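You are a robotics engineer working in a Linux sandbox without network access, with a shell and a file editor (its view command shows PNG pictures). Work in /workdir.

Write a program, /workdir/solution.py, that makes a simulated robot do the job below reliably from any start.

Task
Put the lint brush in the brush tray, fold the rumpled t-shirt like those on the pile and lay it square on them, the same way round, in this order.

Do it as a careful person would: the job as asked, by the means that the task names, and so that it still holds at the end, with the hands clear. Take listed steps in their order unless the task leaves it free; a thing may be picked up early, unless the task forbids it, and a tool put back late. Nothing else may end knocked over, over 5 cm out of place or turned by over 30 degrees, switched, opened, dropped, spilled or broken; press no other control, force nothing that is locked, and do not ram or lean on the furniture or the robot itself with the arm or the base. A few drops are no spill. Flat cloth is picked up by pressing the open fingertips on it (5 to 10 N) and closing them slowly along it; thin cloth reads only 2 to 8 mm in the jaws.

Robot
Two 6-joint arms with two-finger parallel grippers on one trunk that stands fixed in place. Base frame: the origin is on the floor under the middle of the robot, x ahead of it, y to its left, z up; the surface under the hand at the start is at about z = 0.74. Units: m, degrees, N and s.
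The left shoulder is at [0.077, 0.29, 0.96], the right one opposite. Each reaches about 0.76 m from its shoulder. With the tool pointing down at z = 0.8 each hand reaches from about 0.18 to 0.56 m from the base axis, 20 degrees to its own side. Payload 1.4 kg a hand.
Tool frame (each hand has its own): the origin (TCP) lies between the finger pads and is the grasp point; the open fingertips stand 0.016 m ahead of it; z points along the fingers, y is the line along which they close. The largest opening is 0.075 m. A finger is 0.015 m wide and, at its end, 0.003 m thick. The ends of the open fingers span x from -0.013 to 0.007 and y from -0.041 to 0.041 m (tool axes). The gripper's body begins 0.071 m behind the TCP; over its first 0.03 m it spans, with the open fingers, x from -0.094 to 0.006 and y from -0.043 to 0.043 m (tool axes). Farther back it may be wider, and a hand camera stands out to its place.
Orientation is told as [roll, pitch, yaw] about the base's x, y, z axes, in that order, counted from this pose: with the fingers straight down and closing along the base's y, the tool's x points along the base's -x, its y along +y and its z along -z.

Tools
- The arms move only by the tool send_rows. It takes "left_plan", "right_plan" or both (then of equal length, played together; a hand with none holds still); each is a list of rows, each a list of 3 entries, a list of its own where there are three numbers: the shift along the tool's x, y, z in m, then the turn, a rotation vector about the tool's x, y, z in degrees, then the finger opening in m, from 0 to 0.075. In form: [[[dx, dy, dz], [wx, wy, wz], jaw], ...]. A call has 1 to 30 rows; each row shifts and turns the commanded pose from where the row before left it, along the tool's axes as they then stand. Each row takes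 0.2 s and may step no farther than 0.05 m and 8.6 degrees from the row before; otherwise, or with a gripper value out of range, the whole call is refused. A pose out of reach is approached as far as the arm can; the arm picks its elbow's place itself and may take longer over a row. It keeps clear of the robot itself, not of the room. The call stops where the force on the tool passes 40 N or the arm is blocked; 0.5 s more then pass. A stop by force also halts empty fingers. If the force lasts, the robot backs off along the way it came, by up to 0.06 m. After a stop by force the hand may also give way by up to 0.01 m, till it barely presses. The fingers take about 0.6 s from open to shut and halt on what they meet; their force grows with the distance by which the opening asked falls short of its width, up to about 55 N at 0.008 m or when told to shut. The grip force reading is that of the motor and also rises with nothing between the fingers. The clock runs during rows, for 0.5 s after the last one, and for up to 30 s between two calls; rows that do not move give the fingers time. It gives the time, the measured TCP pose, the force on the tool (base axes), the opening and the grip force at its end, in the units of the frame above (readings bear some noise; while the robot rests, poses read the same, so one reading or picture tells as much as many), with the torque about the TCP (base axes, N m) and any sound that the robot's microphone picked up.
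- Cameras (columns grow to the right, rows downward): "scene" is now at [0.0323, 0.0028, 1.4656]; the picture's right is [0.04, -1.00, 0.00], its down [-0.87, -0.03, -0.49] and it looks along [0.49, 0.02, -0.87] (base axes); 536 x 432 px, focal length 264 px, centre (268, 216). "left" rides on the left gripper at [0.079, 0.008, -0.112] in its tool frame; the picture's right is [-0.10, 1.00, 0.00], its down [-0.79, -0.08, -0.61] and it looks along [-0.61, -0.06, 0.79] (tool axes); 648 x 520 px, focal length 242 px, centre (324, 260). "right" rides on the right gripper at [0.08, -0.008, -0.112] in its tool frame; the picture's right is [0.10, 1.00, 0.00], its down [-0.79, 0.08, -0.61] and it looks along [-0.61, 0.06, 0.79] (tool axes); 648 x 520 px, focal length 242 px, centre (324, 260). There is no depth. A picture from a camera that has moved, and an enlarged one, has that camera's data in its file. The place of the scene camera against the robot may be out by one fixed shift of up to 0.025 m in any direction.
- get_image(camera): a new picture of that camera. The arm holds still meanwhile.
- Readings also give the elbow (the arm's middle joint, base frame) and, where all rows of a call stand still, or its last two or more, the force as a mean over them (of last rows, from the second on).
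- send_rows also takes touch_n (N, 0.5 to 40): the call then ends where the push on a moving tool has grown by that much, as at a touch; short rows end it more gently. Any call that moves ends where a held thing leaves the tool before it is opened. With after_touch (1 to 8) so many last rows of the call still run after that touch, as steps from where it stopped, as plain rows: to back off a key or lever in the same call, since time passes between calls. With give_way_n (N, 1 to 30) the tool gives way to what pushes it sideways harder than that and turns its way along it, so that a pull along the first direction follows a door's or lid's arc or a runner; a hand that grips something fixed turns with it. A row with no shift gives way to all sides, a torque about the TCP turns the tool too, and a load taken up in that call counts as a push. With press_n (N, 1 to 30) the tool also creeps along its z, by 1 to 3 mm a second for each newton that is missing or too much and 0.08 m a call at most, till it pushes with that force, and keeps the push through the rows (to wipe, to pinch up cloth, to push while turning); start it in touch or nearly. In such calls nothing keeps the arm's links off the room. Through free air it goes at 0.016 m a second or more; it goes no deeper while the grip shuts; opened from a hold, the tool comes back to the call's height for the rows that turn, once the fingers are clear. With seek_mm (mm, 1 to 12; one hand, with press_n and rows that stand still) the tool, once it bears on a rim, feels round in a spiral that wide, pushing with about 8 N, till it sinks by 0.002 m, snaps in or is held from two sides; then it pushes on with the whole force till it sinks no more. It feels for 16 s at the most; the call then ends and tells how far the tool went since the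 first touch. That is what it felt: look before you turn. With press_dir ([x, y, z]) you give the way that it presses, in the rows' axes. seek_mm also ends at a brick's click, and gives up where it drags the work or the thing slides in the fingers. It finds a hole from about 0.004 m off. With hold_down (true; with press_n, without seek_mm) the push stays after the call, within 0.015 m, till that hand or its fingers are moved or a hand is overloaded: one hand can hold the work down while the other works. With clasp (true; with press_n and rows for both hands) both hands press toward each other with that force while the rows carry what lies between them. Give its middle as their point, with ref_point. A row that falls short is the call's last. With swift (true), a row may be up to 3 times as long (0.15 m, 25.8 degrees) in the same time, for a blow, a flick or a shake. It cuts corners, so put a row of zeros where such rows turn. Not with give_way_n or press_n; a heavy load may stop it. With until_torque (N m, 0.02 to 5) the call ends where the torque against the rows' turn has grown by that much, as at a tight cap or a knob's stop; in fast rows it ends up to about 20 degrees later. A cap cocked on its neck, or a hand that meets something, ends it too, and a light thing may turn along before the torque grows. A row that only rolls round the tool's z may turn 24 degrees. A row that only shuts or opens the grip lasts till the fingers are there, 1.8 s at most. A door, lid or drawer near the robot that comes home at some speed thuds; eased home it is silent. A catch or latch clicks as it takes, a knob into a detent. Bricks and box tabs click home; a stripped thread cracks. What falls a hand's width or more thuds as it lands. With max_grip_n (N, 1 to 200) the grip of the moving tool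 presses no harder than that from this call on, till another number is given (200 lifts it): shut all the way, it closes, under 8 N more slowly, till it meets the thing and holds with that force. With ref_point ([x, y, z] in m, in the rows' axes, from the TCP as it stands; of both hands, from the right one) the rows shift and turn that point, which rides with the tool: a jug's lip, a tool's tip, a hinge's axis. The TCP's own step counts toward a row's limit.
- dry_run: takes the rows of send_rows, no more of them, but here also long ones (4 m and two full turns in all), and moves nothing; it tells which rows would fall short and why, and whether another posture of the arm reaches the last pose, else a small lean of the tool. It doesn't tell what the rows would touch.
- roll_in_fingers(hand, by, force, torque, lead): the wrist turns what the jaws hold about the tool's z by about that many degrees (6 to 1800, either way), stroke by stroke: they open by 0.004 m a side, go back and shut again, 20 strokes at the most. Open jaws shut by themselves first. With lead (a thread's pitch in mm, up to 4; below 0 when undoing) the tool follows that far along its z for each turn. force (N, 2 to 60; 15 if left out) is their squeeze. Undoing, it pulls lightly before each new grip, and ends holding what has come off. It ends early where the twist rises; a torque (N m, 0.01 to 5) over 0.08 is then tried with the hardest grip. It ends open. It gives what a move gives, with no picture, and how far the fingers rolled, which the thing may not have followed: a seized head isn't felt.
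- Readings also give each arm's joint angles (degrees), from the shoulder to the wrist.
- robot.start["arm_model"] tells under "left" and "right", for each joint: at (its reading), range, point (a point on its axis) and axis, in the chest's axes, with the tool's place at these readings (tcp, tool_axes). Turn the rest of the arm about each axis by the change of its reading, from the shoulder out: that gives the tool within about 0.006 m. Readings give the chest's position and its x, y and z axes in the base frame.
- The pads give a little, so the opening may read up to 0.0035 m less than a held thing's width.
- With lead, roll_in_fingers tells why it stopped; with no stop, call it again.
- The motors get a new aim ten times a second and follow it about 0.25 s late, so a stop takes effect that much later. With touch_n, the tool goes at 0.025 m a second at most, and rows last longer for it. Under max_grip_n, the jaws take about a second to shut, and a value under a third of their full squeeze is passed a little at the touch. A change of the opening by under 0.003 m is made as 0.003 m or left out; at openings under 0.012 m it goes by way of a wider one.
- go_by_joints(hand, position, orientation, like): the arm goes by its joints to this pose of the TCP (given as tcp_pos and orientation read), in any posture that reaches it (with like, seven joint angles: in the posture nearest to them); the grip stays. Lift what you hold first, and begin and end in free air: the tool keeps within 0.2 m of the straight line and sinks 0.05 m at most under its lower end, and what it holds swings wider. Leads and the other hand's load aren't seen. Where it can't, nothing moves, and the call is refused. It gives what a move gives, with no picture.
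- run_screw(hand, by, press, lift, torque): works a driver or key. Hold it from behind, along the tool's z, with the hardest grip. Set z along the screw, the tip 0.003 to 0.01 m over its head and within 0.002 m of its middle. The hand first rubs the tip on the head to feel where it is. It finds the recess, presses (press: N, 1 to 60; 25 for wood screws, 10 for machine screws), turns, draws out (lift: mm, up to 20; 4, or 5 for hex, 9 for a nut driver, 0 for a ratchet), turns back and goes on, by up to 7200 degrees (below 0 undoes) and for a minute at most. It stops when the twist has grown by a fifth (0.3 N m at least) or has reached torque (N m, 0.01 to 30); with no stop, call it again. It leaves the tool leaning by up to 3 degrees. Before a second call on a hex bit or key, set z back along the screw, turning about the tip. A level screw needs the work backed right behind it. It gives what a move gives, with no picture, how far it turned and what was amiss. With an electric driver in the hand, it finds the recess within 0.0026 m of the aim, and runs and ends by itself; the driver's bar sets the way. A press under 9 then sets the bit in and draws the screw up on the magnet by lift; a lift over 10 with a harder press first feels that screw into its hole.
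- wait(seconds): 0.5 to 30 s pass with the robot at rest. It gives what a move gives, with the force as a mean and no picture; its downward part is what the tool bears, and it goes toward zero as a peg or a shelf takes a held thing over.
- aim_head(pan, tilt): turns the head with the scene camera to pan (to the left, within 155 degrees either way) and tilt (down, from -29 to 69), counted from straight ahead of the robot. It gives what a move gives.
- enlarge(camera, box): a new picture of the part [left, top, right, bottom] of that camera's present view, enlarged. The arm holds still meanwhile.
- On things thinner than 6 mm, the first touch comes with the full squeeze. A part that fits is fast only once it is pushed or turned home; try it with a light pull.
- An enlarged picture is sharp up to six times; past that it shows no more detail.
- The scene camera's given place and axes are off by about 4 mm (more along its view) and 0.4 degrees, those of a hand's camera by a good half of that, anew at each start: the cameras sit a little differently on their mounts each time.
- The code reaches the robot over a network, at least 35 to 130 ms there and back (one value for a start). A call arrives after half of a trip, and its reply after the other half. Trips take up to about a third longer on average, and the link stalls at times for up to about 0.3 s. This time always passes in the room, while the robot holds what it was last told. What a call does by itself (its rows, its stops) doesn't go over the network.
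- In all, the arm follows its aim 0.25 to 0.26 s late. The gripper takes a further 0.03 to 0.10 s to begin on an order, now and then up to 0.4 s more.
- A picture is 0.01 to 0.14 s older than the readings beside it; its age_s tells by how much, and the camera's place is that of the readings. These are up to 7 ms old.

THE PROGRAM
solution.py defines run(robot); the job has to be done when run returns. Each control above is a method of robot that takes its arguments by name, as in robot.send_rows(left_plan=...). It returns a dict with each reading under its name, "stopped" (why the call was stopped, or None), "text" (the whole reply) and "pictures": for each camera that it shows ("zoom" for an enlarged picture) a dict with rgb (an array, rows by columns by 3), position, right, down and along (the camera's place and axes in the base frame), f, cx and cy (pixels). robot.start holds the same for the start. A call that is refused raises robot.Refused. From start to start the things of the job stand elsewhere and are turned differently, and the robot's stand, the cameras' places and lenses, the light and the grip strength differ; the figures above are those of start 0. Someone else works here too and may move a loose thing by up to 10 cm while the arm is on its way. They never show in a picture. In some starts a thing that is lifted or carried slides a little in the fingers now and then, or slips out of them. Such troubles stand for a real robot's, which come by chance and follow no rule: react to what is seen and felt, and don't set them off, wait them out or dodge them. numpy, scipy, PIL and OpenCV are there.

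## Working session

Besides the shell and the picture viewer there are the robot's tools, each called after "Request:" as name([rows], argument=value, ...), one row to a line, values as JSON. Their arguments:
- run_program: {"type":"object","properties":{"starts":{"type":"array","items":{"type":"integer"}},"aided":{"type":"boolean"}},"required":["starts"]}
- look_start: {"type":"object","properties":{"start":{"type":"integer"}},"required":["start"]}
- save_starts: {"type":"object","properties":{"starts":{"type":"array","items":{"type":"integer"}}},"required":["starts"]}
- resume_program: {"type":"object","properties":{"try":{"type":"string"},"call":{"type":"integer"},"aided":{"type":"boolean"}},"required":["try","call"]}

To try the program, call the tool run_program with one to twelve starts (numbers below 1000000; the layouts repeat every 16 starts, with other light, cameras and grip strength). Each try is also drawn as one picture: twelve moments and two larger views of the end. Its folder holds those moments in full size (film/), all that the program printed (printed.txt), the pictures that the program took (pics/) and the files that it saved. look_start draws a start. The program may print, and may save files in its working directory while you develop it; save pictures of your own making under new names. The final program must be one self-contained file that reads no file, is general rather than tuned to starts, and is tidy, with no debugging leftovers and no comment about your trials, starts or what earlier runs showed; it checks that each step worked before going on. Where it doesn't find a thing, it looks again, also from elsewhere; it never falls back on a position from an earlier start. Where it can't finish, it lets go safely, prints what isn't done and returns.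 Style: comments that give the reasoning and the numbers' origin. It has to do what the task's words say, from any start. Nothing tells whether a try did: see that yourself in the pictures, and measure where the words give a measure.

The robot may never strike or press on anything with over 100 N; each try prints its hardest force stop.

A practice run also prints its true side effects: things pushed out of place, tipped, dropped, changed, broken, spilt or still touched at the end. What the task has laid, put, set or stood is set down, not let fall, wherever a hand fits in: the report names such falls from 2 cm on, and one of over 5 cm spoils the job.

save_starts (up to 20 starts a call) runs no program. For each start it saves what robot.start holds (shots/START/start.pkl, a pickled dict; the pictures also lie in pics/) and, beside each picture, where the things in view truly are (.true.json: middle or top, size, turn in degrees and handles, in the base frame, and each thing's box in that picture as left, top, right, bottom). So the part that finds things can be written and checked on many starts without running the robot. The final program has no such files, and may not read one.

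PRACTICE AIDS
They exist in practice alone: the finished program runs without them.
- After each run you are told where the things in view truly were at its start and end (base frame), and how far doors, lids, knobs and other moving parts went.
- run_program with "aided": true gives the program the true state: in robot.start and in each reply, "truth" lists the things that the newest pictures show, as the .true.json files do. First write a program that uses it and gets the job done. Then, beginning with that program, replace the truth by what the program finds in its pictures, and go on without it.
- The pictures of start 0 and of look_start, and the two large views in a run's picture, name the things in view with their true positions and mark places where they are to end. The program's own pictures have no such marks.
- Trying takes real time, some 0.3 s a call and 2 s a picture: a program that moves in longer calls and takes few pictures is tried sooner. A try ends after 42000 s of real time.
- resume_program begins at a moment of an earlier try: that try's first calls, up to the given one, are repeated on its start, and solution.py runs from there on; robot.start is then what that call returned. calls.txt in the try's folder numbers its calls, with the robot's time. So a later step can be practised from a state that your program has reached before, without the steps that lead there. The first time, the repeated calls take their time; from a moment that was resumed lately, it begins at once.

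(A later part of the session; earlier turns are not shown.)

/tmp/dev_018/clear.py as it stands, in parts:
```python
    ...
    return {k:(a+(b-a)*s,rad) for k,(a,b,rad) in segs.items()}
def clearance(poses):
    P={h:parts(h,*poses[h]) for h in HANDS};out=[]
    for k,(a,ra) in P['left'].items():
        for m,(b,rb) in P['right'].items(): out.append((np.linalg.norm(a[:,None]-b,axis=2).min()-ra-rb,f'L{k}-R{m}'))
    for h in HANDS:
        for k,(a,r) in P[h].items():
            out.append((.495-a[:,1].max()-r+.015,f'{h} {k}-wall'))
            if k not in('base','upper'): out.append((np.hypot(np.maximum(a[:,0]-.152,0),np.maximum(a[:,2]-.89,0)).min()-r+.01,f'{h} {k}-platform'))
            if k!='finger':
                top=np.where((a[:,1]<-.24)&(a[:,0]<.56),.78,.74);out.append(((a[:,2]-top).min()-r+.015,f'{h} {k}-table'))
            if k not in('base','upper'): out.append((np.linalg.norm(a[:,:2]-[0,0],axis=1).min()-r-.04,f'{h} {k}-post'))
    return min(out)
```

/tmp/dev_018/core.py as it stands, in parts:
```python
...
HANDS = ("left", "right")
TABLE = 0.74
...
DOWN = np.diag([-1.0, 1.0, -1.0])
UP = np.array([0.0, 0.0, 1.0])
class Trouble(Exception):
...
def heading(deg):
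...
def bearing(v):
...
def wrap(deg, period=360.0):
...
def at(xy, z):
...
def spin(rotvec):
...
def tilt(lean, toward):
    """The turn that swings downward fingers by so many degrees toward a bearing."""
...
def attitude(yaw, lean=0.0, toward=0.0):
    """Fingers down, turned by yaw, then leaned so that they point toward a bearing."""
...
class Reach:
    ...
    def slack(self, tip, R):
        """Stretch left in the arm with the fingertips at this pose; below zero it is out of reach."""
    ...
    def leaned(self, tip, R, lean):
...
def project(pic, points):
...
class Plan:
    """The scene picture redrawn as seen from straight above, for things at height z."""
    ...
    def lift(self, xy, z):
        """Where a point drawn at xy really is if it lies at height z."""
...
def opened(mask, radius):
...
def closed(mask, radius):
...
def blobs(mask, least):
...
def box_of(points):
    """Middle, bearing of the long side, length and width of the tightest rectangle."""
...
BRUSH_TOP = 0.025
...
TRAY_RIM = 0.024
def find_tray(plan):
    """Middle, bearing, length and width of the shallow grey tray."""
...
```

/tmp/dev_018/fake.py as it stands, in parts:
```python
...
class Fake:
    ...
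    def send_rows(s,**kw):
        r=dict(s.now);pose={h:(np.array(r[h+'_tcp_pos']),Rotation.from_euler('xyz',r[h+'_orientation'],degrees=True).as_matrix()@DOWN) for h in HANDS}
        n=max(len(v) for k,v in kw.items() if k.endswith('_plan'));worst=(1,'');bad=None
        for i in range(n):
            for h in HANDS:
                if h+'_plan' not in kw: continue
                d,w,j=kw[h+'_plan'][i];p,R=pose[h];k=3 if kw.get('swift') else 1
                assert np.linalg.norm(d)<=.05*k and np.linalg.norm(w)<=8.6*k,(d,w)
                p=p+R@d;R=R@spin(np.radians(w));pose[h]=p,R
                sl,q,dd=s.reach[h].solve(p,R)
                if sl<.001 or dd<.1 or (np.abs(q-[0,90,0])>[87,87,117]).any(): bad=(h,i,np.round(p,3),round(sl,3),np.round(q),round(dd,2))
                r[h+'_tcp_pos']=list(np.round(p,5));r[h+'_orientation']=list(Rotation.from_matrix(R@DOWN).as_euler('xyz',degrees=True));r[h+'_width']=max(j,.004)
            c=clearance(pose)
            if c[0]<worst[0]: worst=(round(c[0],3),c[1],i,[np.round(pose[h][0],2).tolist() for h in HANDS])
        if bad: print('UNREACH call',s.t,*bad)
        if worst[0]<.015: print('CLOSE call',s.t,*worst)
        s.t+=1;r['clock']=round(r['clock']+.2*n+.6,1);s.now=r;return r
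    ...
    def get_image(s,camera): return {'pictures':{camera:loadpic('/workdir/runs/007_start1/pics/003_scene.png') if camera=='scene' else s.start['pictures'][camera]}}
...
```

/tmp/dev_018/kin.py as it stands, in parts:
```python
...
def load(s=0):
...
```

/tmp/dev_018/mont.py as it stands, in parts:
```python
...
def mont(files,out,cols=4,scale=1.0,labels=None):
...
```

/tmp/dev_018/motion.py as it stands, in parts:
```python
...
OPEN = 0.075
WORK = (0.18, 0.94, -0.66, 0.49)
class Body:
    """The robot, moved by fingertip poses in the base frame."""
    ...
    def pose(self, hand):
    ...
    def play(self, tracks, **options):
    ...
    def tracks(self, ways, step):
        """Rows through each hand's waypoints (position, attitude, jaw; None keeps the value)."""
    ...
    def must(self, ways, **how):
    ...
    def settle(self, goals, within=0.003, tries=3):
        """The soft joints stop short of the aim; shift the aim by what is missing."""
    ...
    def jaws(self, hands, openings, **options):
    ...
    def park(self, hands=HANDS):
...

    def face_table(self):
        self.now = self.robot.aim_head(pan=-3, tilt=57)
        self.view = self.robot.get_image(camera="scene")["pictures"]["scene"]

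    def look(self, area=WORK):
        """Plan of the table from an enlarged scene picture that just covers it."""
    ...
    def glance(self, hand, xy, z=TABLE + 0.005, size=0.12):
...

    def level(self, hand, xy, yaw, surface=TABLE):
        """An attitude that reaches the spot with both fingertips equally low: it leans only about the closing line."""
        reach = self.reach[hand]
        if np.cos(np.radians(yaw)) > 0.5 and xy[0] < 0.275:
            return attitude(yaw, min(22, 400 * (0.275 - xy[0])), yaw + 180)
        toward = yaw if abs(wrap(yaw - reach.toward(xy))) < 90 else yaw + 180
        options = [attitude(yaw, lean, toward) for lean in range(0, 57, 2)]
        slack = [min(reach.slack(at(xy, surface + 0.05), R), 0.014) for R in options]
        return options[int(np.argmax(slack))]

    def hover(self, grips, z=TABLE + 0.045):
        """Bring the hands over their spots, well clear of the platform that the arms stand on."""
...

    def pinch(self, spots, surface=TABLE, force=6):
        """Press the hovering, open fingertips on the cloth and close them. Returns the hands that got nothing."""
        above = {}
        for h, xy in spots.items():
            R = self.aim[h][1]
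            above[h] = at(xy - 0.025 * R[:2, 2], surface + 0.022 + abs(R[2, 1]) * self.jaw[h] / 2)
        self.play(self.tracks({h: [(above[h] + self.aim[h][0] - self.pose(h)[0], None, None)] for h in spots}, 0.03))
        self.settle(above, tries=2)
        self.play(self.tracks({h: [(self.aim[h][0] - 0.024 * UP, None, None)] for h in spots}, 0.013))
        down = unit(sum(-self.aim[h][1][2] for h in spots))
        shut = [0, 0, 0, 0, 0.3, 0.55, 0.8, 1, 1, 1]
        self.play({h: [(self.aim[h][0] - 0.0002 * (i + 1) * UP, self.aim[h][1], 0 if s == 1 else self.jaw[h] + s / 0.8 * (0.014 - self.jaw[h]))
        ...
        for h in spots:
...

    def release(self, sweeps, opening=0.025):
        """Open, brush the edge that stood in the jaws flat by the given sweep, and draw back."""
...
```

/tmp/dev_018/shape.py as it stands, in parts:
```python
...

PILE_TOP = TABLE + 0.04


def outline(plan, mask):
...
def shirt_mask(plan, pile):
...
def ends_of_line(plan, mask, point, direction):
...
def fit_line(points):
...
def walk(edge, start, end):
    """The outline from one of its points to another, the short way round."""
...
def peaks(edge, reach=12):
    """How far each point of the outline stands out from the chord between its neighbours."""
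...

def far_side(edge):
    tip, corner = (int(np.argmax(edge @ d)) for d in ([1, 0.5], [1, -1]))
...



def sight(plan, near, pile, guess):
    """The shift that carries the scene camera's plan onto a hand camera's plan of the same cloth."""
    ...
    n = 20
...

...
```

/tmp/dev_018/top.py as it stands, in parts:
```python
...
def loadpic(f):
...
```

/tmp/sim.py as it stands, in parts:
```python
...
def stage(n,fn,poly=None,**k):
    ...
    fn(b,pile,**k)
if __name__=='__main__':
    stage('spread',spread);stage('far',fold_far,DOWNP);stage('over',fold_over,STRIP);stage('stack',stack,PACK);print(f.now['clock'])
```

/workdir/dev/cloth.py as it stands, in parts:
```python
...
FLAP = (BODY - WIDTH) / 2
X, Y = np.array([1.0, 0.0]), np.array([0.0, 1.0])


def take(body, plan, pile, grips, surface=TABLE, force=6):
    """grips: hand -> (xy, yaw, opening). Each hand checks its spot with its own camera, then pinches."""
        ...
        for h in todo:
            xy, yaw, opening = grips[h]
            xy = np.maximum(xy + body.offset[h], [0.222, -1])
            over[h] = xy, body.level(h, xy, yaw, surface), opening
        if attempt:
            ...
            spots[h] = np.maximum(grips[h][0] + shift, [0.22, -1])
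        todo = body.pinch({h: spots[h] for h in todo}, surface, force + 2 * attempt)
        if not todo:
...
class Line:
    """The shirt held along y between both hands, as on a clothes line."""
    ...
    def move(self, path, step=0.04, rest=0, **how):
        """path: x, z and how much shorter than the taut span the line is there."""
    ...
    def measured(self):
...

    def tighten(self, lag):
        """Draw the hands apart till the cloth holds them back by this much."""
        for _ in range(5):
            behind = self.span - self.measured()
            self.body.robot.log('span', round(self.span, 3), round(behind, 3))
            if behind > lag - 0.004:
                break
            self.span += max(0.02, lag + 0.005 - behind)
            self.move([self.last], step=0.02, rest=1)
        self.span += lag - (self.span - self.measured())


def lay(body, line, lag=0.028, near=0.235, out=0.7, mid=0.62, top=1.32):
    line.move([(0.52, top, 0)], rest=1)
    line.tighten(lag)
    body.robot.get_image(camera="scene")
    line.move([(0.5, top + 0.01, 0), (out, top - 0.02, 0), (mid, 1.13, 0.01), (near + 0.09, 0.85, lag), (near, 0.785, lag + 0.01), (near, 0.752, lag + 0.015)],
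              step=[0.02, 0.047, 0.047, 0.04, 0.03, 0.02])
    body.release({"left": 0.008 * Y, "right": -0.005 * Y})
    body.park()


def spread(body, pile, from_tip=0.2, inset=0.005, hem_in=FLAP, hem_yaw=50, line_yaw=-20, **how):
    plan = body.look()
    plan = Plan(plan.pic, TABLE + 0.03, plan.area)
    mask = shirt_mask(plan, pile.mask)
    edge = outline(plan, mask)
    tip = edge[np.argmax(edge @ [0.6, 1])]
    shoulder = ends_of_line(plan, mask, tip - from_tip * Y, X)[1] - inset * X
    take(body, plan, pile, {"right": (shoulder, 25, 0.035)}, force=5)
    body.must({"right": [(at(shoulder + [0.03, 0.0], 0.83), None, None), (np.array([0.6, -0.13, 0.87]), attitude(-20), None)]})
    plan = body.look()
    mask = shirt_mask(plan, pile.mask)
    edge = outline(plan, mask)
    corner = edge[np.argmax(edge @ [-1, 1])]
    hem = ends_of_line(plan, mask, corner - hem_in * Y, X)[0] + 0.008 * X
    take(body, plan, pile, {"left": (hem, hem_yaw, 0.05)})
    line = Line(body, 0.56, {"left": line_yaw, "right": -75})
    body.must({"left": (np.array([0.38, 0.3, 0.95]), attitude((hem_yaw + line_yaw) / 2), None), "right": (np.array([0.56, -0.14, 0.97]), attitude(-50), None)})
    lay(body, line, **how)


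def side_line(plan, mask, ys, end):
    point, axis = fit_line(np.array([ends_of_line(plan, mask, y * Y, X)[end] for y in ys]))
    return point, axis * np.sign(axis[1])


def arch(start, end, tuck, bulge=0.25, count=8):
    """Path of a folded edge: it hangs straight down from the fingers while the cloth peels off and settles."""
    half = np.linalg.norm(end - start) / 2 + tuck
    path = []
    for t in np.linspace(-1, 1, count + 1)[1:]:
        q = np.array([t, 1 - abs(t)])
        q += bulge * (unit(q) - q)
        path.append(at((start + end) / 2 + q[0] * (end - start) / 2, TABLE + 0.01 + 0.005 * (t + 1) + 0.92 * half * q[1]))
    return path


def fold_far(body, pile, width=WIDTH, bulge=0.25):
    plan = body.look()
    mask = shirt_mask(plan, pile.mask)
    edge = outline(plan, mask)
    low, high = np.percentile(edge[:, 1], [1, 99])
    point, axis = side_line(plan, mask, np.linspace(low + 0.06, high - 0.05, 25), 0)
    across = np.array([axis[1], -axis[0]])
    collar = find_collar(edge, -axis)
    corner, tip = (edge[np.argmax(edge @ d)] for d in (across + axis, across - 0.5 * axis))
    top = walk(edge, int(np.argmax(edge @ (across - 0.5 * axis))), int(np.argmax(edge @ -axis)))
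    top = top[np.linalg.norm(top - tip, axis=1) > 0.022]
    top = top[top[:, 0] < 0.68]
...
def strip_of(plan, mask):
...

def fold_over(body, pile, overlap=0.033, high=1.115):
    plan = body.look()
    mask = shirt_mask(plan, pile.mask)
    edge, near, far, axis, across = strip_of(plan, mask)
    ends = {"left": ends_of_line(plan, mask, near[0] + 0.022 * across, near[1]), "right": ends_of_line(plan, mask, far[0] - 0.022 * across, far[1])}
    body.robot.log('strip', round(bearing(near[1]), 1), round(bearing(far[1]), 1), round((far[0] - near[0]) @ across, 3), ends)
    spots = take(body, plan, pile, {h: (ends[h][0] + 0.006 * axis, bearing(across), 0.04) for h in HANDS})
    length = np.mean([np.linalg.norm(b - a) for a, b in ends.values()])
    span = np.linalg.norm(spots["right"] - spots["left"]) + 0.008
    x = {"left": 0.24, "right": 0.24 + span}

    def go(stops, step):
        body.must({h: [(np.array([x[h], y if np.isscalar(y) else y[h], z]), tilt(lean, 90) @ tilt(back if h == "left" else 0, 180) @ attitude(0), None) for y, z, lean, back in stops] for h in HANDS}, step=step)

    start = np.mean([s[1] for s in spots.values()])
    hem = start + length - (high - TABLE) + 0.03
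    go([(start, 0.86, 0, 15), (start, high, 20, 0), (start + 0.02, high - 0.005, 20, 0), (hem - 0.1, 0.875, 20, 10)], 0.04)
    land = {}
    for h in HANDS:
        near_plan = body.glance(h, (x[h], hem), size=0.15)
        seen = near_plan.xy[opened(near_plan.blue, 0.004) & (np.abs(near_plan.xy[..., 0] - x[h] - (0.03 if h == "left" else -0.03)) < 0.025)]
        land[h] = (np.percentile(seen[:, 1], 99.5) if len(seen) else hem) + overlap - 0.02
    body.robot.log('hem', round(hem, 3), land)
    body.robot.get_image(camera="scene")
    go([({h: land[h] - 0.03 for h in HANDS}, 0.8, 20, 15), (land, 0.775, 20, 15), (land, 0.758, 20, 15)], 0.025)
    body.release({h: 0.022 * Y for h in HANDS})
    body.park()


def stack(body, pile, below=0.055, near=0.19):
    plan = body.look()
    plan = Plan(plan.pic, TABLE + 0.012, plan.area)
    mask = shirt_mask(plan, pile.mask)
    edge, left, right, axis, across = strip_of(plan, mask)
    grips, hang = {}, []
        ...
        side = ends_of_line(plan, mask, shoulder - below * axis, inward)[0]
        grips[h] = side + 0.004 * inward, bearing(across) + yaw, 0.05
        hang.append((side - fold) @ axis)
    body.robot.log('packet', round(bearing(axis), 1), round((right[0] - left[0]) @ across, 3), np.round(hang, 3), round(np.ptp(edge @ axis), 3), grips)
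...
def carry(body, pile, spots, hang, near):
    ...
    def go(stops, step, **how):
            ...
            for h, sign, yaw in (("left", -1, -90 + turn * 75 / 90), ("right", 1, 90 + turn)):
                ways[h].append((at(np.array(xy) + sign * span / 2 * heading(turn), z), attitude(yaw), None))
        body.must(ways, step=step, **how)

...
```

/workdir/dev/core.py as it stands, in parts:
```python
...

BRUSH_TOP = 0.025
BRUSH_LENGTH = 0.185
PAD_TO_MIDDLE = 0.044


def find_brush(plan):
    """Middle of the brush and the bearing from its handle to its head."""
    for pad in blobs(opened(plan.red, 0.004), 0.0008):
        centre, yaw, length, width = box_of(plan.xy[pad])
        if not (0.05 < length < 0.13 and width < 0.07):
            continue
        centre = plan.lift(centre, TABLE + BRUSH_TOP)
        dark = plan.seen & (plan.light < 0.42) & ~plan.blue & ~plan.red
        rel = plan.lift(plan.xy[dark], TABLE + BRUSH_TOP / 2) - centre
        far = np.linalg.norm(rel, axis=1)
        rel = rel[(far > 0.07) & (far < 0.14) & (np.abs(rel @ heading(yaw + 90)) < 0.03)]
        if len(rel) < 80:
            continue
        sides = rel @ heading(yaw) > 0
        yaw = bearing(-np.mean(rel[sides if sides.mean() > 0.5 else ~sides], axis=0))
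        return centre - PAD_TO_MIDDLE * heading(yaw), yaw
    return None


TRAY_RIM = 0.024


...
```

```bash
cd /workdir; cp dev/cloth.py dev/old/cloth3.py; cp dev/brush.py dev/old/brush3.py; cp dev/core.py dev/old/core3.py
python3 - <<'E'
import re
s=open('dev/core.py').read()
a=s.index('BRUSH_TOP = 0.025');b=s.index('TRAY_RIM = 0.024')
s=s[:a]+'''BRUSH_TOP = 0.025
PAD_TO_MIDDLE = 0.044


def find_brush(plan):
    """Middle of the brush and the bearing from its handle to its head, whichever side is up."""
    dark = plan.seen & (plan.light < 0.3) & ~plan.blue
    for blob in blobs(opened(closed(dark | plan.red, 0.004), 0.005), 0.003):
        points = plan.lift(plan.xy[blob], TABLE + BRUSH_TOP / 2)
        middle, yaw, length, width = box_of(points)
        if 0.15 < length < 0.24 and width < 0.085:
            head = plan.red[blob] if plan.red[blob].mean() > 0.1 else slice(None)
            return middle, yaw if np.mean(points[head] - middle, 0) @ heading(yaw) > 0 else wrap(yaw + 180)
    return None


def find_pad(plan):
    """Middle, bearing and length of the brush's red pad."""
    for pad in blobs(opened(plan.red, 0.004), 0.0008):
        centre, yaw, length, width = box_of(plan.xy[pad])
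        if 0.06 < length < 0.14 and width < 0.075:
            return centre, yaw, length, width
    return None


'''+s[b:]
open('dev/core.py','w').write(s)
E
cat > /tmp/t.py <<'E'
import sys,glob;sys.path.insert(0,'/workdir/dev')
from shape import *
from top import loadpic
import json
from mont import mont
ims=[]
for r in ('016',):
  for s in range(6):
    z=sorted(glob.glob(f'runs/{r}_start{s}/pics/*zoom.png'));t=json.load(open(f'shots/{s}/pics/000_scene.true.json'))['things'][0]
    o=[]
    for k in (0,1,2):
        p=loadpic(z[k]);p['position']=p['position']+[.004,.001,-.013];plan=Plan(p,TABLE+.005,WORK);b=find_brush(plan);pad=find_pad(Plan(p,TABLE+.025,WORK))
        o.append(b and ((b[0]-(t['centre'][:2] if k==0 else 0)).round(3),round(b[1]-(t['yaw'] if k==0 else 0))));o.append(pad and np.round(pad[2:],3))
        if k!=1:
            v=np.clip(plan.light*400,0,255).astype(np.uint8);v=np.dstack([v]*3);v[(plan.light<.3)&~plan.blue]=(0,255,0);v[plan.red]=(0,0,255)
            ims.append(v[130:360,:200] if k==0 else v[10:200,310:560])
    print(r,s,*o)
mont(ims,'view/a.png',6,1)
E
python3 /tmp/t.py
```

```text
016 0 (array([-0.001,  0.007]), 0) [0.092 0.043] (array([0.318, 0.222]), -4) [0.093 0.043] None [0.101 0.047]
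016 1 (array([0.003, 0.007]), 0) [0.091 0.043] (array([0.315, 0.214]), -6) [0.091 0.042] (array([ 0.691, -0.312]), -90) [0.092 0.044]
016 2 (array([ 0.004, -0.008]), 0) [0.093 0.043] (array([0.309, 0.213]), -4) [0.091 0.043] None [0.099 0.048]
016 3 (array([0.   , 0.008]), 0) [0.092 0.044] (array([0.312, 0.221]), -8) [0.093 0.044] (array([ 0.667, -0.382]), 92) [0.096 0.043]
016 4 (array([0.002, 0.   ]), 0) [0.092 0.043] (array([0.311, 0.217]), -6) [0.092 0.044] None [0.098 0.047]
016 5 (array([0.018, 0.001]), 0) [0.093 0.045] (array([0.312, 0.214]), 0) [0.092 0.044] None [0.106 0.059]
```

View /workdir/view/a.png

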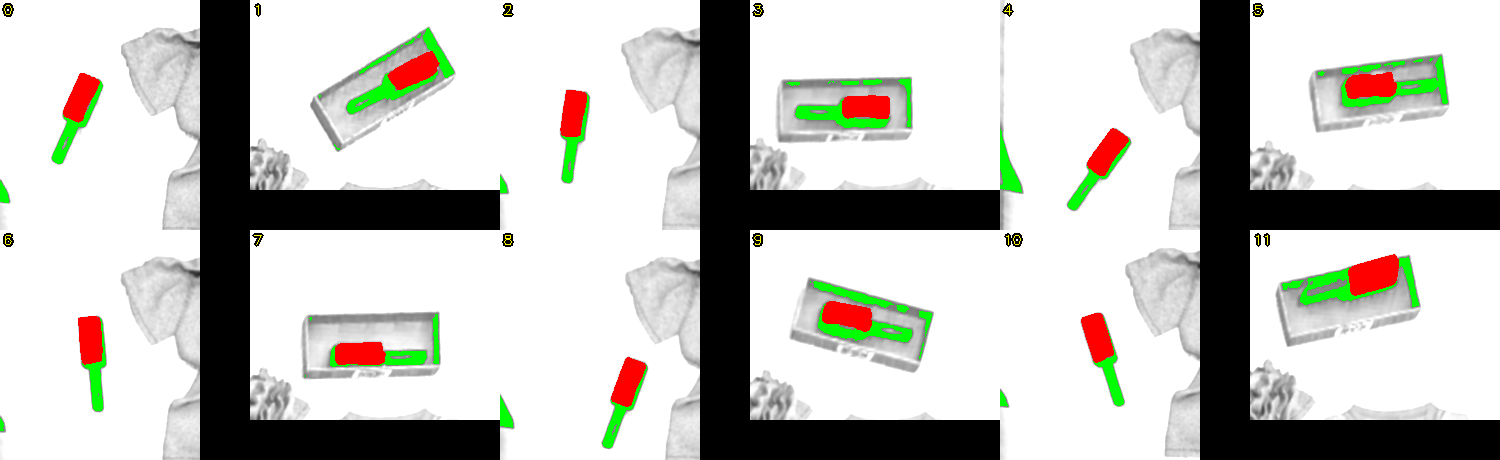

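```bash
cd /workdir; python3 - <<'E'
s=open('dev/core.py').read()
a=s.index('BRUSH_TOP = 0.025');b=s.index('TRAY_RIM = 0.024')
s=s[:a]+'''BRUSH_TOP = 0.025
PAD_LENGTH = 0.091
PAD_TO_MIDDLE = 0.044


def find_pad(plan):
    """Middle, bearing and length of the brush's red pad, as drawn in the plan."""
    for pad in blobs(opened(plan.red, 0.004), 0.0008):
        centre, yaw, length, width = box_of(plan.xy[pad])
        if 0.06 < length < 0.16 and width < 0.085:
            return centre, yaw, length
    return None


def find_brush(plan):
    """Middle of the brush and the bearing from its handle to its head."""
    dark = plan.seen & (plan.light < 0.3) & ~plan.blue & ~plan.red
    pad = find_pad(plan)
    if pad:
        centre, yaw = plan.lift(pad[0], TABLE + BRUSH_TOP), pad[1]
        rel = plan.lift(plan.xy[dark], TABLE + BRUSH_TOP / 2) - centre
        along, beside = rel @ heading(yaw), np.abs(rel @ heading(yaw + 90))
        handle = along[(np.abs(along) > 0.06) & (np.abs(along) < 0.14) & (beside < 0.018)]
        if len(handle) > 60:
            yaw = wrap(yaw + 180) if np.median(handle) > 0 else yaw
            return centre - PAD_TO_MIDDLE * heading(yaw), yaw
    # Pad down or on its side the brush is a dark bar, wider at the head.
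    for blob in blobs(opened(closed(dark | plan.red, 0.004), 0.005), 0.003):
        points = plan.lift(plan.xy[blob], TABLE + BRUSH_TOP / 2)
        middle, yaw, length, width = box_of(points)
        if 0.16 < length < 0.23 and 0.025 < width < 0.075:
            return middle, yaw if (points.mean(0) - middle) @ heading(yaw) > 0 else wrap(yaw + 180)
    return None


'''+s[b:]
open('dev/core.py','w').write(s)
E
cat > dev/brush.py <<'E'
from motion import *

GRIP_BACK = 0.036
HANDLE = 0.011
RELAY, RELAY_YAW = np.array([0.325, 0.21]), -5.0


def brush_attitude(body, hand, spot, yaw):
    """Fingers across the handle, leaned as little as the reach allows; None if that is over 32 degrees."""
    reach = body.reach[hand]
    for lean in range(0, 33, 2):
        for turn in (yaw, yaw + 180):
            R = reach.leaned(spot, attitude(turn), lean)
            if min(reach.slack(spot, R), reach.slack(spot + 0.04 * UP, R)) > 0.012:
                return R
    return None


def grip_brush(body, hand, middle, yaw):
    """Grip the handle just behind the head. Returns the gripped point of its axis, the brush's bearing and the tool's attitude."""
    spot = at(middle - GRIP_BACK * heading(yaw), TABLE)
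    R = brush_attitude(body, hand, spot, yaw)
    if R is None:
        raise Trouble("the brush is out of reach")
    high = 0.06 if spot[1] > 0.19 else 0.1
    body.must({hand: [(spot + [0.02, 0, 0.17], R, OPEN), (spot + high * UP, R, OPEN)]})
    near = body.glance(hand, middle, TABLE + BRUSH_TOP, 0.16)
    pad = find_pad(near)
    body.robot.log('pad', hand, middle.round(3), round(yaw), pad)
    if pad:
        # A pad that looks too long lies higher than the table: on the shirt or on the pile.
        eye = near.pic["position"][2]
        top = eye - (eye - near.z) * PAD_LENGTH / pad[2]
        top = near.z if top < near.z + 0.012 else top
        yaw += wrap(pad[1] - yaw, 180)
        seen = near.lift(pad[0], top) - PAD_TO_MIDDLE * heading(yaw)
        if np.linalg.norm(seen - middle) > 0.045 + top - near.z:
            raise Trouble("the brush has been moved")
        spot = at(seen - GRIP_BACK * heading(yaw), top - BRUSH_TOP)
        R = brush_attitude(body, hand, spot, yaw)
        if R is None:
            raise Trouble("the brush is out of reach")
    tip = spot + HANDLE * UP + 0.008 * R[:, 2] + 0.014 * abs(R[2, 1]) * UP
    body.must({hand: [(tip + 0.04 * UP, R, 0.046), (tip, R, None)]}, step=[0.03, 0.015])
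    body.settle({hand: tip})
    body.jaws([hand], [0, 0], max_grip_n=40)
    if not 0.015 < body.width(hand) < 0.04:
        raise Trouble("the fingers missed the brush's handle")
    return spot + HANDLE * UP, yaw, R, tip


def carry_brush(body, hand, way, step):
    body.must({hand: way}, step=step)
    if body.width(hand) < 0.012:
        raise Trouble("the brush slipped out of the fingers")


def let_go_brush(body, hand):
    p, R = body.aim[hand]
    body.jaws([hand], [0.042])
    body.go({hand: [(p - 0.045 * R[:, 2] + 0.02 * UP, R, None), (p - 0.1 * R[:, 2] + 0.06 * UP, R, None)]}, step=[0.02, 0.045])


def pass_brush_on(body, middle, yaw):
    """The left hand lays the brush where the right hand, which alone reaches the tray, can take it."""
    hold, yaw, R, tip = grip_brush(body, "left", middle, yaw)
    turn = wrap(RELAY_YAW - yaw, 180)
    R2 = attitude(RELAY_YAW)
    goal = at(RELAY - GRIP_BACK * heading(yaw + turn), TABLE + 0.004)
    carry_brush(body, "left", [(tip + 0.02 * UP, R, None), (at(goal, tip[2] + 0.02), R2, None), (goal, R2, None)], [0.02, 0.03, 0.012])
    let_go_brush(body, "left")
    body.park(["left"])


def tray_pose(body, tray, hold, yaw, R, tip):
    """Tool pose that lays the held brush along the tray's middle, rolled as little as the reach allows."""
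    centre, tray_yaw = tray[:2]
    for roll in sorted(range(-20, 47, 2), key=abs):
        for head in (tray_yaw, tray_yaw + 180):
            out = head + 90 if heading(head + 90) @ (centre - body.reach["right"].base) > 0 else head - 90
            turn = tilt(roll, out) @ spin(np.radians(head - yaw) * UP)
            # A rolled head touches the tray's floor with its edge, 0.024 m from the axis.
            goal = at(centre - GRIP_BACK * heading(head), TABLE + 0.006 + HANDLE + 0.02 * abs(np.sin(np.radians(roll)))) + turn @ (tip - hold)
            R2 = turn @ R
            same_side = R2[:2, 2] @ heading(out) >= R[:2, 2] @ heading(yaw + out - head) - 1e-6
            if same_side and min(body.reach["right"].slack(goal + rise * UP, R2) for rise in (0, 0.035)) > 0.012:
                return goal, R2
    raise Trouble("the tray is out of reach")


def tray_offset(body, tray):
    """How far the right hand's camera sees the tray to the side of where the scene camera put it."""
    centre, yaw = tray[:2]
    near = body.glance("right", centre, TABLE + TRAY_RIM * 0.7, 0.2)
    side = heading(yaw + 90)
    # Only the picture above the fingertips is free of the gripper.
    free = near.seen & (project(near.pic, np.dstack([near.xy, np.full(near.seen.shape, near.z)]))[..., 1] < project(near.pic, body.pose("right")[0])[1] - 10)
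    along, across = (near.xy - centre) @ heading(yaw), (near.xy - centre) @ side
    band = free & (np.abs(along) < 0.1) & (np.abs(across) < 0.095) & ~near.blue
    dull = opened(band & (near.light < 0.7 * np.percentile(near.light[band], 90)), 0.004)
    if dull.sum() < 500:
        return np.zeros(2)
    low, high = np.percentile(across[dull], [1, 99])
    body.robot.log('tray', round(low, 3), round(high, 3), dull.sum())
    return side * (low + high) / 2 if 0.095 < high - low < 0.145 else np.zeros(2)


def put_in_tray(body, middle, yaw):
    body.must({"right": (np.array([0.32, -0.1, 0.935]), attitude(20), None)})
    hold, yaw, R, tip = grip_brush(body, "right", middle, yaw)
    tray = find_tray(body.look())
    if tray is None:
        raise Trouble("the tray is not to be seen")
    goal, R2 = tray_pose(body, tray, hold, yaw, R, tip)
    # Low over the rumpled shirt (0.05 m high), so that a brush that slips doesn't fall far.
    half = R @ spin(Rotation.from_matrix(R.T @ R2).as_rotvec() / 2)
    carry_brush(body, "right", [(at(tip, 0.83), R, None), (np.array([0.47, -0.06, 0.85]), half, None),
                                (at(goal - [0.04, 0, 0], 0.84), R2, None), (goal + 0.04 * UP, R2, None)], [0.025, 0.04, 0.04, 0.025])
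    goal = goal + at(tray_offset(body, tray), 0)
    body.play(body.tracks({"right": [(goal + 0.025 * UP + body.aim["right"][0] - body.pose("right")[0], R2, None)]}, 0.015))
    body.settle({"right": goal + 0.025 * UP}, tries=1)
    body.play(body.tracks({"right": [(body.aim["right"][0] - 0.027 * UP, None, None)]}, 0.009))
    let_go_brush(body, "right")
    body.park(["right"])


def in_tray(brush, tray):
    """Both ends of the brush (0.185 x 0.048 m) lie within the tray's floor (0.25 x 0.1 m)."""
    ends = brush[0] + np.outer([-0.085, 0.085], heading(brush[1])) - tray[0]
    return np.all(np.abs(ends @ heading(tray[1])) < 0.125) and np.all(np.abs(ends @ heading(tray[1] + 90)) < [0.042, 0.031])


def stow_brush(body):
    for attempt in range(8):
        plan = body.look()
        brush, tray = find_brush(plan), find_tray(plan)
        body.robot.log('brush', brush, tray)
        try:
            if not brush or not tray:
                raise Trouble("the brush or its tray is not to be seen")
            if in_tray(brush, tray):
                return
            grip = at(brush[0] - GRIP_BACK * heading(brush[1]), TABLE)
            if grip[1] > 0.19 and (np.linalg.norm(brush[0] - RELAY) > 0.035 or abs(wrap(brush[1] - RELAY_YAW, 180)) > 20):
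                pass_brush_on(body, *brush)
            else:
                put_in_tray(body, *brush)
        except Trouble as trouble:
            print("Brush:", trouble)
            body.give_up_hold()
    raise Trouble("the brush is not in its tray")
E
python3 - <<'E'
s=open('dev/motion.py').read()
s=s.replace('''    def face_table(self):''','''    def give_up_hold(self):
        """Lower whatever is still held, let go and draw both hands back."""
        holding = [h for h in HANDS if self.jaw[h] < 0.005 and self.width(h) > 0.001]
        if holding:
            self.go({h: (at(np.maximum(self.aim[h][0][:2], [0.27, -1]), TABLE + 0.012), None, None) for h in holding}, step=0.02)
        self.jaws(HANDS, [0.045])
        low = [h for h in HANDS if self.aim[h][0][2] < 0.9]
        if low:
            self.go({h: (at(np.maximum(self.aim[h][0][:2], [0.27, -1]), 0.91), None, None) for h in low})
        for h in sorted(HANDS, key=lambda h: abs(self.aim[h][0][1] - self.reach[h].base[1])):
            self.park([h])

    def face_table(self):''')
s=s.replace('''    def pinch(self, spots, surface=TABLE, force=6):''','''    def pinch(self, spots, surface=TABLE, force=6):''')
open('dev/motion.py','w').write(s)

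s=open('dev/shape.py').read()
a=s.index('def far_side(edge)');b=s.index('def sight(')
s=s[:a]+'''def side_line(plan, mask, ys, end):
    point, axis = fit_line(np.array([ends_of_line(plan, mask, y * Y, X)[end] for y in ys]))
    return point, axis * np.sign(axis[1])


class FarSide:
    """The far side of a shirt that lies across the table with its hem at the left."""

    def __init__(self, plan, mask):
        self.edge = edge = outline(plan, mask)
        self.corner = edge[np.argmax(edge @ [0.8, 1])]
        self.point, self.axis = side_line(plan, mask, self.corner[1] - np.linspace(0.04, 0.32, 25), 1)
        self.across = np.array([self.axis[1], -self.axis[0]])
        inward, up = (self.point - edge) @ self.across, (self.corner - edge) @ self.axis
        tip = int(np.argmax(0.5 * up - inward))
        sharp = peaks(edge)
        collar = int(np.argmax(np.where((inward > 0.11) & (inward < 0.23) & (up > 0.5), sharp + 0.1 * up - 0.02 * inward, -1)))
        self.top = walk(edge, collar, tip)
        self.tip, self.collar = edge[tip], edge[collar]
        self.sharp, self.inward, self.length = sharp[collar], inward[collar], up[collar]

    def shoulder(self, inward):
        """The point of the shoulder's edge that lies so far inside the side seam."""
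        return self.top[np.argmin(np.abs((self.point - self.top) @ self.across - inward))]


'''+s[b:]
s=s.replace("PILE_TOP = TABLE + 0.04\n","PILE_TOP = TABLE + 0.04\nX, Y = np.array([1.0, 0.0]), np.array([0.0, 1.0])\n")
open('dev/shape.py','w').write(s)

s=open('dev/cloth.py').read()
s=s.replace("X, Y = np.array([1.0, 0.0]), np.array([0.0, 1.0])\n","")
a=s.index('    def tighten(');b=s.index('def arch(')
s=s[:a]+'''    def tighten(self, lag):
        """Draw the hands apart till the cloth holds them back by this much more than the joints' friction does."""
        free = self.span - self.measured()
        for _ in range(7):
            self.span += 0.02
            self.move([self.last], step=0.02, rest=1)
            held = self.span - self.measured() - free
            self.body.robot.log('span', round(self.span, 3), round(free, 3), round(held, 3))
            if held > lag - 0.004:
                break
        self.span += lag - held


def lay(body, line, lag=0.018, near=0.235, out=0.7, mid=0.62, top=1.32):
    line.move([(0.52, top - 0.05, 0.03), (0.52, top, 0)], rest=1)
    line.tighten(lag)
    body.robot.get_image(camera="scene")
    line.move([(0.5, top + 0.01, 0), (out, top - 0.02, 0), (mid, 1.13, 0.005), (near + 0.09, 0.85, lag), (near, 0.785, lag + 0.015), (near, 0.752, lag + 0.02)],
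              step=[0.02, 0.047, 0.047, 0.04, 0.03, 0.02])
    body.release({"left": 0.008 * Y, "right": -0.008 * Y})
    body.park()


def spread(body, pile, from_tip=0.18, inset=0.012, hem_in=0.06, band_yaw=-70, **how):
    plan = body.look()
    plan = Plan(plan.pic, TABLE + 0.025, plan.area)
    mask = shirt_mask(plan, pile.mask)
    edge = outline(plan, mask)
    tip = edge[np.argmax(edge @ [0.6, 1])]
    shoulder = ends_of_line(plan, mask, tip - from_tip * Y, X)[1] - inset * X
    for attempt in range(3):
        spot = shoulder + body.offset["right"] - 0.015 * attempt * X
        R = attitude(band_yaw)
        body.hover({"right": (spot, R, 0.055)}, TABLE + 0.06)
        body.glance("right", spot)
        if not body.pinch({"right": spot}, force=4):
            break
    else:
        raise Trouble("the fingers got no cloth")
    body.must({"right": [(at(shoulder + [0.02, 0.0], 0.83), None, None), (np.array([0.6, -0.13, 0.87]), attitude(band_yaw * 0.8), None)]})
    plan = body.look()
    mask = shirt_mask(plan, pile.mask)
    edge = outline(plan, mask)
    corner = edge[np.argmax(edge @ [-1, 1])]
    hem = ends_of_line(plan, mask, corner - hem_in * Y, X)[0] + 0.008 * X
    take(body, plan, pile, {"left": (hem, 50, 0.05)})
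    line = Line(body, 0.55, {"left": -20, "right": -75 if band_yaw < 60 else 10})
    body.must({"left": (np.array([0.38, 0.3, 0.95]), attitude(15), None), "right": (np.array([0.56, -0.14, 0.97]), attitude(line.yaws["right"]), None)})
    lay(body, line, **how)


def turn_over(body, pile, right_yaw=15, line_yaws=(0, 0), **how):
    plan = body.look()
    mask = shirt_mask(plan, pile.mask)
    side = FarSide(plan, mask)
    inward = side.inward - 0.075 if abs(side.inward - 0.167) < 0.025 else FLAP - 0.012
    shoulder = side.shoulder(inward)
    hem = ends_of_line(plan, mask, side.point - inward * side.across, side.axis)[1]
    turned = bearing(side.across)
    body.robot.log('turn', 'area', round(mask.sum() * Plan.CELL ** 2, 4), side.collar, *np.round([side.sharp, side.inward, side.length, turned], 3), hem, shoulder)
    take(body, plan, pile, {"left": (hem - 0.007 * side.axis, turned, 0.042), "right": (shoulder + 0.007 * side.axis, turned + right_yaw, 0.042)})
    line = Line(body, np.linalg.norm(hem - shoulder) - 0.07, dict(zip(HANDS, line_yaws)))
    line.move([(0.53, 0.93, 0.01)])
    lay(body, line, **how)


'''+s[b:]
a=s.index('def fold_over(');b=s.index('def stack(')
s=s[:a]+'''def fold_over(body, pile, overlap=0.033, high=1.115):
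    plan = body.look()
    mask = shirt_mask(plan, pile.mask)
    edge, near, far, axis, across = strip_of(plan, mask)
    ends = {"left": ends_of_line(plan, mask, near[0] + 0.025 * across, near[1]), "right": ends_of_line(plan, mask, far[0] - 0.025 * across, far[1])}
    body.robot.log('strip', round(bearing(near[1]), 1), round(bearing(far[1]), 1), round((far[0] - near[0]) @ across, 3), ends)
    spots = take(body, plan, pile, {"left": (ends["left"][0] + 0.008 * axis, bearing(across) - 10, 0.042)}, lift=0.035)
    body.must({"left": (None, tilt(42, -90) @ tilt(12, 180) @ attitude(-10), None)})
    spots.update(take(body, plan, pile, {"right": (ends["right"][0] + 0.008 * axis, bearing(across) + 20, 0.042)}, lift=0.035))
    length = np.mean([np.linalg.norm(b - a) for a, b in ends.values()])
    span = np.linalg.norm(spots["right"] - spots["left"]) + 0.006
    x = {"left": max(0.235, spots["left"][0])}
    x["right"] = x["left"] + span

    def go(stops, step, **how):
        body.must({h: [(np.array([x[h], y if np.isscalar(y) else y[h], z]), tilt(lean if h == "left" else 25, 90) @ tilt(back if h == "left" else 0, 180) @ attitude(0), None)
                       for y, z, lean, back in stops] for h in HANDS}, step=step, **how)

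    start = np.mean([s[1] for s in spots.values()])
    hem = start + length - (high - TABLE) + 0.03
    go([(start, 0.86, -40, 12), (start, high, -45, 0), (start + 0.02, high - 0.005, -40, 0), (hem - 0.08, 0.85, 5, 15)], 0.04, rest=1)
    land = {}
    for h in HANDS:
        near_plan = body.glance(h, (x[h], hem), size=0.15)
        seen = near_plan.xy[opened(near_plan.blue, 0.004) & (np.abs(near_plan.xy[..., 0] - x[h] - (0.03 if h == "left" else -0.03)) < 0.025)]
        land[h] = (np.percentile(seen[:, 1], 99.5) if len(seen) else hem) + overlap - 0.02
    body.robot.log('hem', round(hem, 3), land)
    body.robot.get_image(camera="scene")
    go([({h: land[h] - 0.03 for h in HANDS}, 0.8, 15, 15), (land, 0.775, 20, 15), (land, 0.758, 20, 15)], 0.025)
    body.release({h: 0.022 * Y for h in HANDS})
    body.park()


'''+s[b:]
s=s.replace("def take(body, plan, pile, grips, surface=TABLE, force=6):","def take(body, plan, pile, grips, surface=TABLE, force=6, lift=0.07):").replace("surface, force + 2 * attempt)","surface, force + 2 * attempt, lift)")
open('dev/cloth.py','w').write(s)
s=open('dev/motion.py').read()
s=s.replace("def pinch(self, spots, surface=TABLE, force=6):","def pinch(self, spots, surface=TABLE, force=6, lift=0.07):")
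open('dev/motion.py','w').write(s)
E
grep -n "0.07 \* UP" -B3 -A6 dev/motion.py | head -20; awk '/state flat/{f=1} f' runs/018_start0/log.txt | grep -B3 -A6 press_n | cut -c1-130
```

```text
153-        shut = [0, 0, 0, 0, 0.3, 0.55, 0.8, 1, 1, 1]
154-        self.play({h: [(self.aim[h][0] - 0.0002 * (i + 1) * UP, self.aim[h][1], 0 if s == 1 else self.jaw[h] + s / 0.8 * (0.014 - self.jaw[h]))
155-                       for i, s in enumerate(shut)] for h in spots}, press_n=force, press_dir=down.tolist(), max_grip_n=35)
156:        self.play(self.tracks({h: [(self.aim[h][0] + 0.07 * UP, None, 0)] for h in spots}, 0.035))
157-        for h in spots:
158-            p, R = self.aim[h]
159-            crept = R @ down
160-            self.aim[h] = p + crept * (self.pose(h)[0][2] + 0.003 - p[2]) / crept[2], R
161-        return [h for h in spots if self.width(h) < 0.001]
162-
#57 send_rows {'left_plan': 2, 'right_plan': 2} t=108.5 real=1028
      l [0.5637, 0.4185, 0.7601] [0.2, -10.1, 4.7] F [-2.5, 0.0, 3.8] w 0.0455 g 0.1
      r [0.5883, -0.1237, 0.7713] [-0.1, -25.0, 21.9] F [4.4, 1.4, 2.1] w 0.0405 g 0.0
#58 send_rows {'left_plan': 10, 'right_plan': 10, 'press_n': 6, 'press_dir': [0.292371704722737, -8.944851084187604e-17, 0.9563047
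      l [0.5678, 0.4158, 0.7586] [-0.5, -11.1, 4.8] F [6.7, 2.1, 8.0] w 0.002 g 34.1
      r [0.6027, -0.1173, 0.7568] [0.2, -27.5, 22.1] F [-8.1, -3.0, 8.8] w 0.0026 g 34.2
#59 send_rows {'left_plan': 2, 'right_plan': 2} t=114.9 real=1127
      l [0.5583, 0.4143, 0.7844] [-0.9, -8.5, 5.0] F [-8.0, -1.1, -1.3] w 0.002 g 33.9
      r [0.5797, -0.1258, 0.7735] [0.6, -21.7, 21.9] F [-0.2, 0.6, -3.7] w 0.0026 g 34.1
#60 send_rows {'left_plan': 15, 'right_plan': 15} t=118.5 real=1175
```

```bash
cd /workdir; sed -i 's/, lift=0.07)/)/; s/, lift=0.035)/)/; s/force + 2 \* attempt, lift)/force + 2 * attempt)/' dev/cloth.py dev/motion.py
python3 - <<'E'
s=open('dev/motion.py').read()
s=s.replace('''        for h in spots:
            p, R = self.aim[h]
            crept''','''        low = [h for h in spots if self.pose(h)[0][2] < surface + 0.012]
        if low:
            self.play({h: [(self.aim[h][0] + 0.03 * UP, self.aim[h][1], 0)] for h in low})
        for h in spots:
            p, R = self.aim[h]
            crept''')
open('dev/motion.py','w').write(s)
s=open('/tmp/sim.py').read()
s=s.replace("if __name__","UP1=[(.215,.44),(.6,.435),(.59,.05),(.63,.04),(.69,-.06),(.5,-.19),(.44,-.225),(.43,-.21),(.36,-.2),(.29,-.21),(.278,-.225),(.215,-.205)]\nif __name__")
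s=s.replace("stage('spread',spread);","stage('spread',spread);stage('turn',turn_over,UP1);")
open('dev/sim.py','w').write(s)
E
python3 dev/sim.py 2>&1 | cut -c1-200; cat > /tmp/t.py <<'E'
import sys;sys.path.insert(0,'/workdir/dev')
from sim import *
import brush,json
brush.find_pad=lambda p:None;brush.tray_offset=lambda b,t:np.zeros(2)
Body.width=lambda s,h:.022
for tray in [(.733,-.392,-59),(.694,-.313,-89),(.776,-.32,-79),(.753,-.282,-85),(.738,-.347,77),(.73,-.36,-95),(.78,-.4,-70)]:
    brush.find_tray=lambda p:(np.array(tray[:2]),tray[2],.28,.13)
    o=brush.tray_pose
    def tp(*a):
        g,R=o(*a);print(tray,g.round(3),Rotation.from_matrix(R@DOWN).as_euler('xyz',degrees=True).round(),'pick',Rotation.from_matrix(a[4]@DOWN).as_euler('xyz',degrees=True).round());return g,R
    brush.tray_pose=tp
    try: put_in_tray(b,RELAY,RELAY_YAW)
    except Trouble as e: print(tray,e);b.give_up_hold()
    brush.tray_pose=o
for m in [(.5,.333,4),(.328,.245,-20),(.38,.317,-44),(.43,.331,23),(.55,.4,10),(.28,.4,-30),(.4,.43,0),(.26,.3,0),(.6,.3,-10)]:
    print(m)
    try: pass_brush_on(b,np.array(m[:2]),m[2])
    except Trouble as e: print(e);b.give_up_hold()
E
python3 /tmp/t.py 2>&1 | cut -c1-200
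```

```text
[ 0.36881494 -0.389617  ] 0.3566902160644531 0.2831850891113281 0.8615261912345886
-- spread from call 1
-- turn from call 25
-- far from call 43
-- over from call 51
CLOSE call 64 0.014 Lhand-Rcam 7 [[0.25, 0.11, 0.86], [0.47, 0.1, 0.86]]
-- stack from call 66
CLOSE call 71 0.012 Lfore-Rfore 4 [[0.23, 0.05, 0.88], [0.48, 0.05, 0.88]]
CLOSE call 73 0.013 left fore-post 6 [[0.19, -0.25, 1.08], [0.19, -0.51, 1.09]]
175.4
[ 0.36881494 -0.389617  ] 0.3566902160644531 0.2831850891113281 0.8615261912345886
(0.733, -0.392, -59) the tray is out of reach
UNREACH call 9 right 13 [ 0.28  -0.178  0.955] 0.281 [ 50. 101. 123.] 0.24
(0.694, -0.313, -89) [ 0.697 -0.277  0.759] [-30.   2.  90.] pick [ -8.   3. 175.]
(0.776, -0.32, -79) [ 0.774 -0.284  0.766] [-48.   2.  99.] pick [ -8.   3. 175.]
(0.753, -0.282, -85) [ 0.754 -0.246  0.764] [-44.   2.  93.] pick [ -8.   3. 175.]
(0.738, -0.347, 77) [ 0.751 -0.313  0.767] [-50.   2.  75.] pick [ -8.   3. 175.]
(0.73, -0.36, -95) [ 0.737 -0.325  0.763] [-40.   2.  83.] pick [ -8.   3. 175.]
(0.78, -0.4, -70) [ 0.772 -0.365  0.766] [-48.   2. 108.] pick [ -8.   3. 175.]
(0.5, 0.333, 4)
(0.328, 0.245, -20)
(0.38, 0.317, -44)
(0.43, 0.331, 23)
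(0.55, 0.4, 10)
(0.28, 0.4, -30)
(0.4, 0.43, 0)
(0.26, 0.3, 0)
CLOSE call 120 -0.008 left cam-platform 2 [[0.22, 0.3, 0.77], [0.18, -0.48, 1.0]]
CLOSE call 121 -0.008 left cam-platform 0 [[0.22, 0.3, 0.76], [0.18, -0.48, 1.0]]
CLOSE call 122 -0.004 left cam-platform 0 [[0.22, 0.3, 0.78], [0.18, -0.48, 1.0]]
(0.6, 0.3, -10)
```

```bash
cd /workdir; python3 - <<'E'
s=open('dev/brush.py').read()
a=s.index('def brush_attitude');b=s.index('def grip_brush')
s=s[:a]+'''def brush_attitude(body, hand, spot, yaw):
    """Fingers across the handle. The right hand takes it leaned, as it has to be at the far tray, so the brush lands nearly flat."""
    reach = body.reach[hand]
    turns = sorted((yaw, yaw + 180), key=lambda turn: abs(wrap(turn)))
    options = [attitude(turns[0], lean, turns[0] + 90) for lean in (22, 26, 30) if hand == "right"]
    options += [reach.leaned(spot, attitude(turn), lean) for turn in turns for lean in range(0, 41, 2)]
    for R in options:
        if min(reach.slack(spot, R), reach.slack(spot + 0.04 * UP, R)) > 0.012:
            return R
    raise Trouble("the brush is out of reach")


'''+s[b:]
s=s.replace('''    if R is None:
        raise Trouble("the brush is out of reach")
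    high''','''    high''').replace('''        if R is None:
            raise Trouble("the brush is out of reach")
''','')
s=s.replace('''            same_side = R2[:2, 2] @ heading(out) >= R[:2, 2] @ heading(yaw + out - head) - 1e-6
''','').replace("if same_side and min(","if min(")
s=s.replace("RELAY, RELAY_YAW = np.array([0.325, 0.21]), -5.0","RELAY, RELAY_YAW = np.array([0.325, 0.21]), -5.0")
open('dev/brush.py','w').write(s)
s=open('dev/motion.py').read()
s=s.replace("def level(self, hand, xy, yaw, surface=TABLE):","def level(self, hand, xy, yaw, surface=TABLE, least=0):").replace("for lean in range(0, 57, 2)]","for lean in range(least, 57, 2)]")
open('dev/motion.py','w').write(s)
s=open('dev/cloth.py').read()
s=s.replace("xy, yaw, opening = grips[h]","xy, yaw, opening, *least = grips[h]").replace("body.level(h, xy, yaw, surface)","body.level(h, xy, yaw, surface, *least)")
s=s.replace("bearing(across) + yaw, 0.05\n","bearing(across) + yaw, 0.05, 22 if h == \"left\" else 8\n")
s=s.replace('''tilt(lean if h == "left" else 25, 90) @ tilt(back if h == "left" else 0, 180) @ attitude(0), None)''','''tilt(lean, 90) @ attitude(0, back, 180) if h == "left" else attitude(20, 25, 90), None)''')
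s=s.replace("(hem - 0.08, 0.85, 5, 15)]","(hem - 0.08, 0.85, -10, 15)]").replace("0.8, 15, 15), (land, 0.775, 20, 15), (land, 0.758, 20, 15)]","0.8, -5, 15), (land, 0.775, 0, 15), (land, 0.758, 0, 15)]")
s=s.replace("attitude(yaw), None))\n        body.must(ways, step=step, **how)","attitude(yaw, 22 if h == \"left\" else 0, yaw), None))\n        body.must(ways, step=step, **how)")
open('dev/cloth.py','w').write(s)
s=open('dev/fake.py').read()
s=s.replace("c=clearance(pose)","c=clearance(pose,.035)")
open('dev/fake.py','w').write(s)
s=open('dev/clear.py').read()
s=s.replace("def clearance(poses):","def clearance(poses,margin=0):").replace("min()-ra-rb,","min()-ra-rb-margin,")
open('dev/clear.py','w').write(s)
E
python3 dev/sim.py 2>&1 | cut -c1-200; python3 /tmp/t.py 2>&1 | cut -c1-200 | head -12
```

```text
[ 0.36881494 -0.389617  ] 0.3566902160644531 0.2831850891113281 0.8615261912345886
-- spread from call 1
-- turn from call 25
-- far from call 43
-- over from call 51
-- stack from call 66
176.0
[ 0.36881494 -0.389617  ] 0.3566902160644531 0.2831850891113281 0.8615261912345886
(0.733, -0.392, -59) [ 0.718 -0.359  0.769] [ 58.   0. -59.] pick [22.  0. -5.]
(0.694, -0.313, -89) [ 0.697 -0.277  0.757] [ 28.   0. -89.] pick [22.  0. -5.]
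(0.776, -0.32, -79) [ 0.773 -0.284  0.767] [ 54.   0. -79.] pick [22.  0. -5.]
(0.753, -0.282, -85) [ 0.753 -0.246  0.764] [ 44.   0. -85.] pick [22.  0. -5.]
(0.738, -0.347, 77) [ 0.75  -0.313  0.762] [  40.    0. -103.] pick [22.  0. -5.]
(0.73, -0.36, -95) [ 0.737 -0.324  0.761] [ 38.   0. -95.] pick [22.  0. -5.]
(0.78, -0.4, -70) the tray is out of reach
(0.5, 0.333, 4)
(0.328, 0.245, -20)
(0.38, 0.317, -44)
(0.43, 0.331, 23)
```

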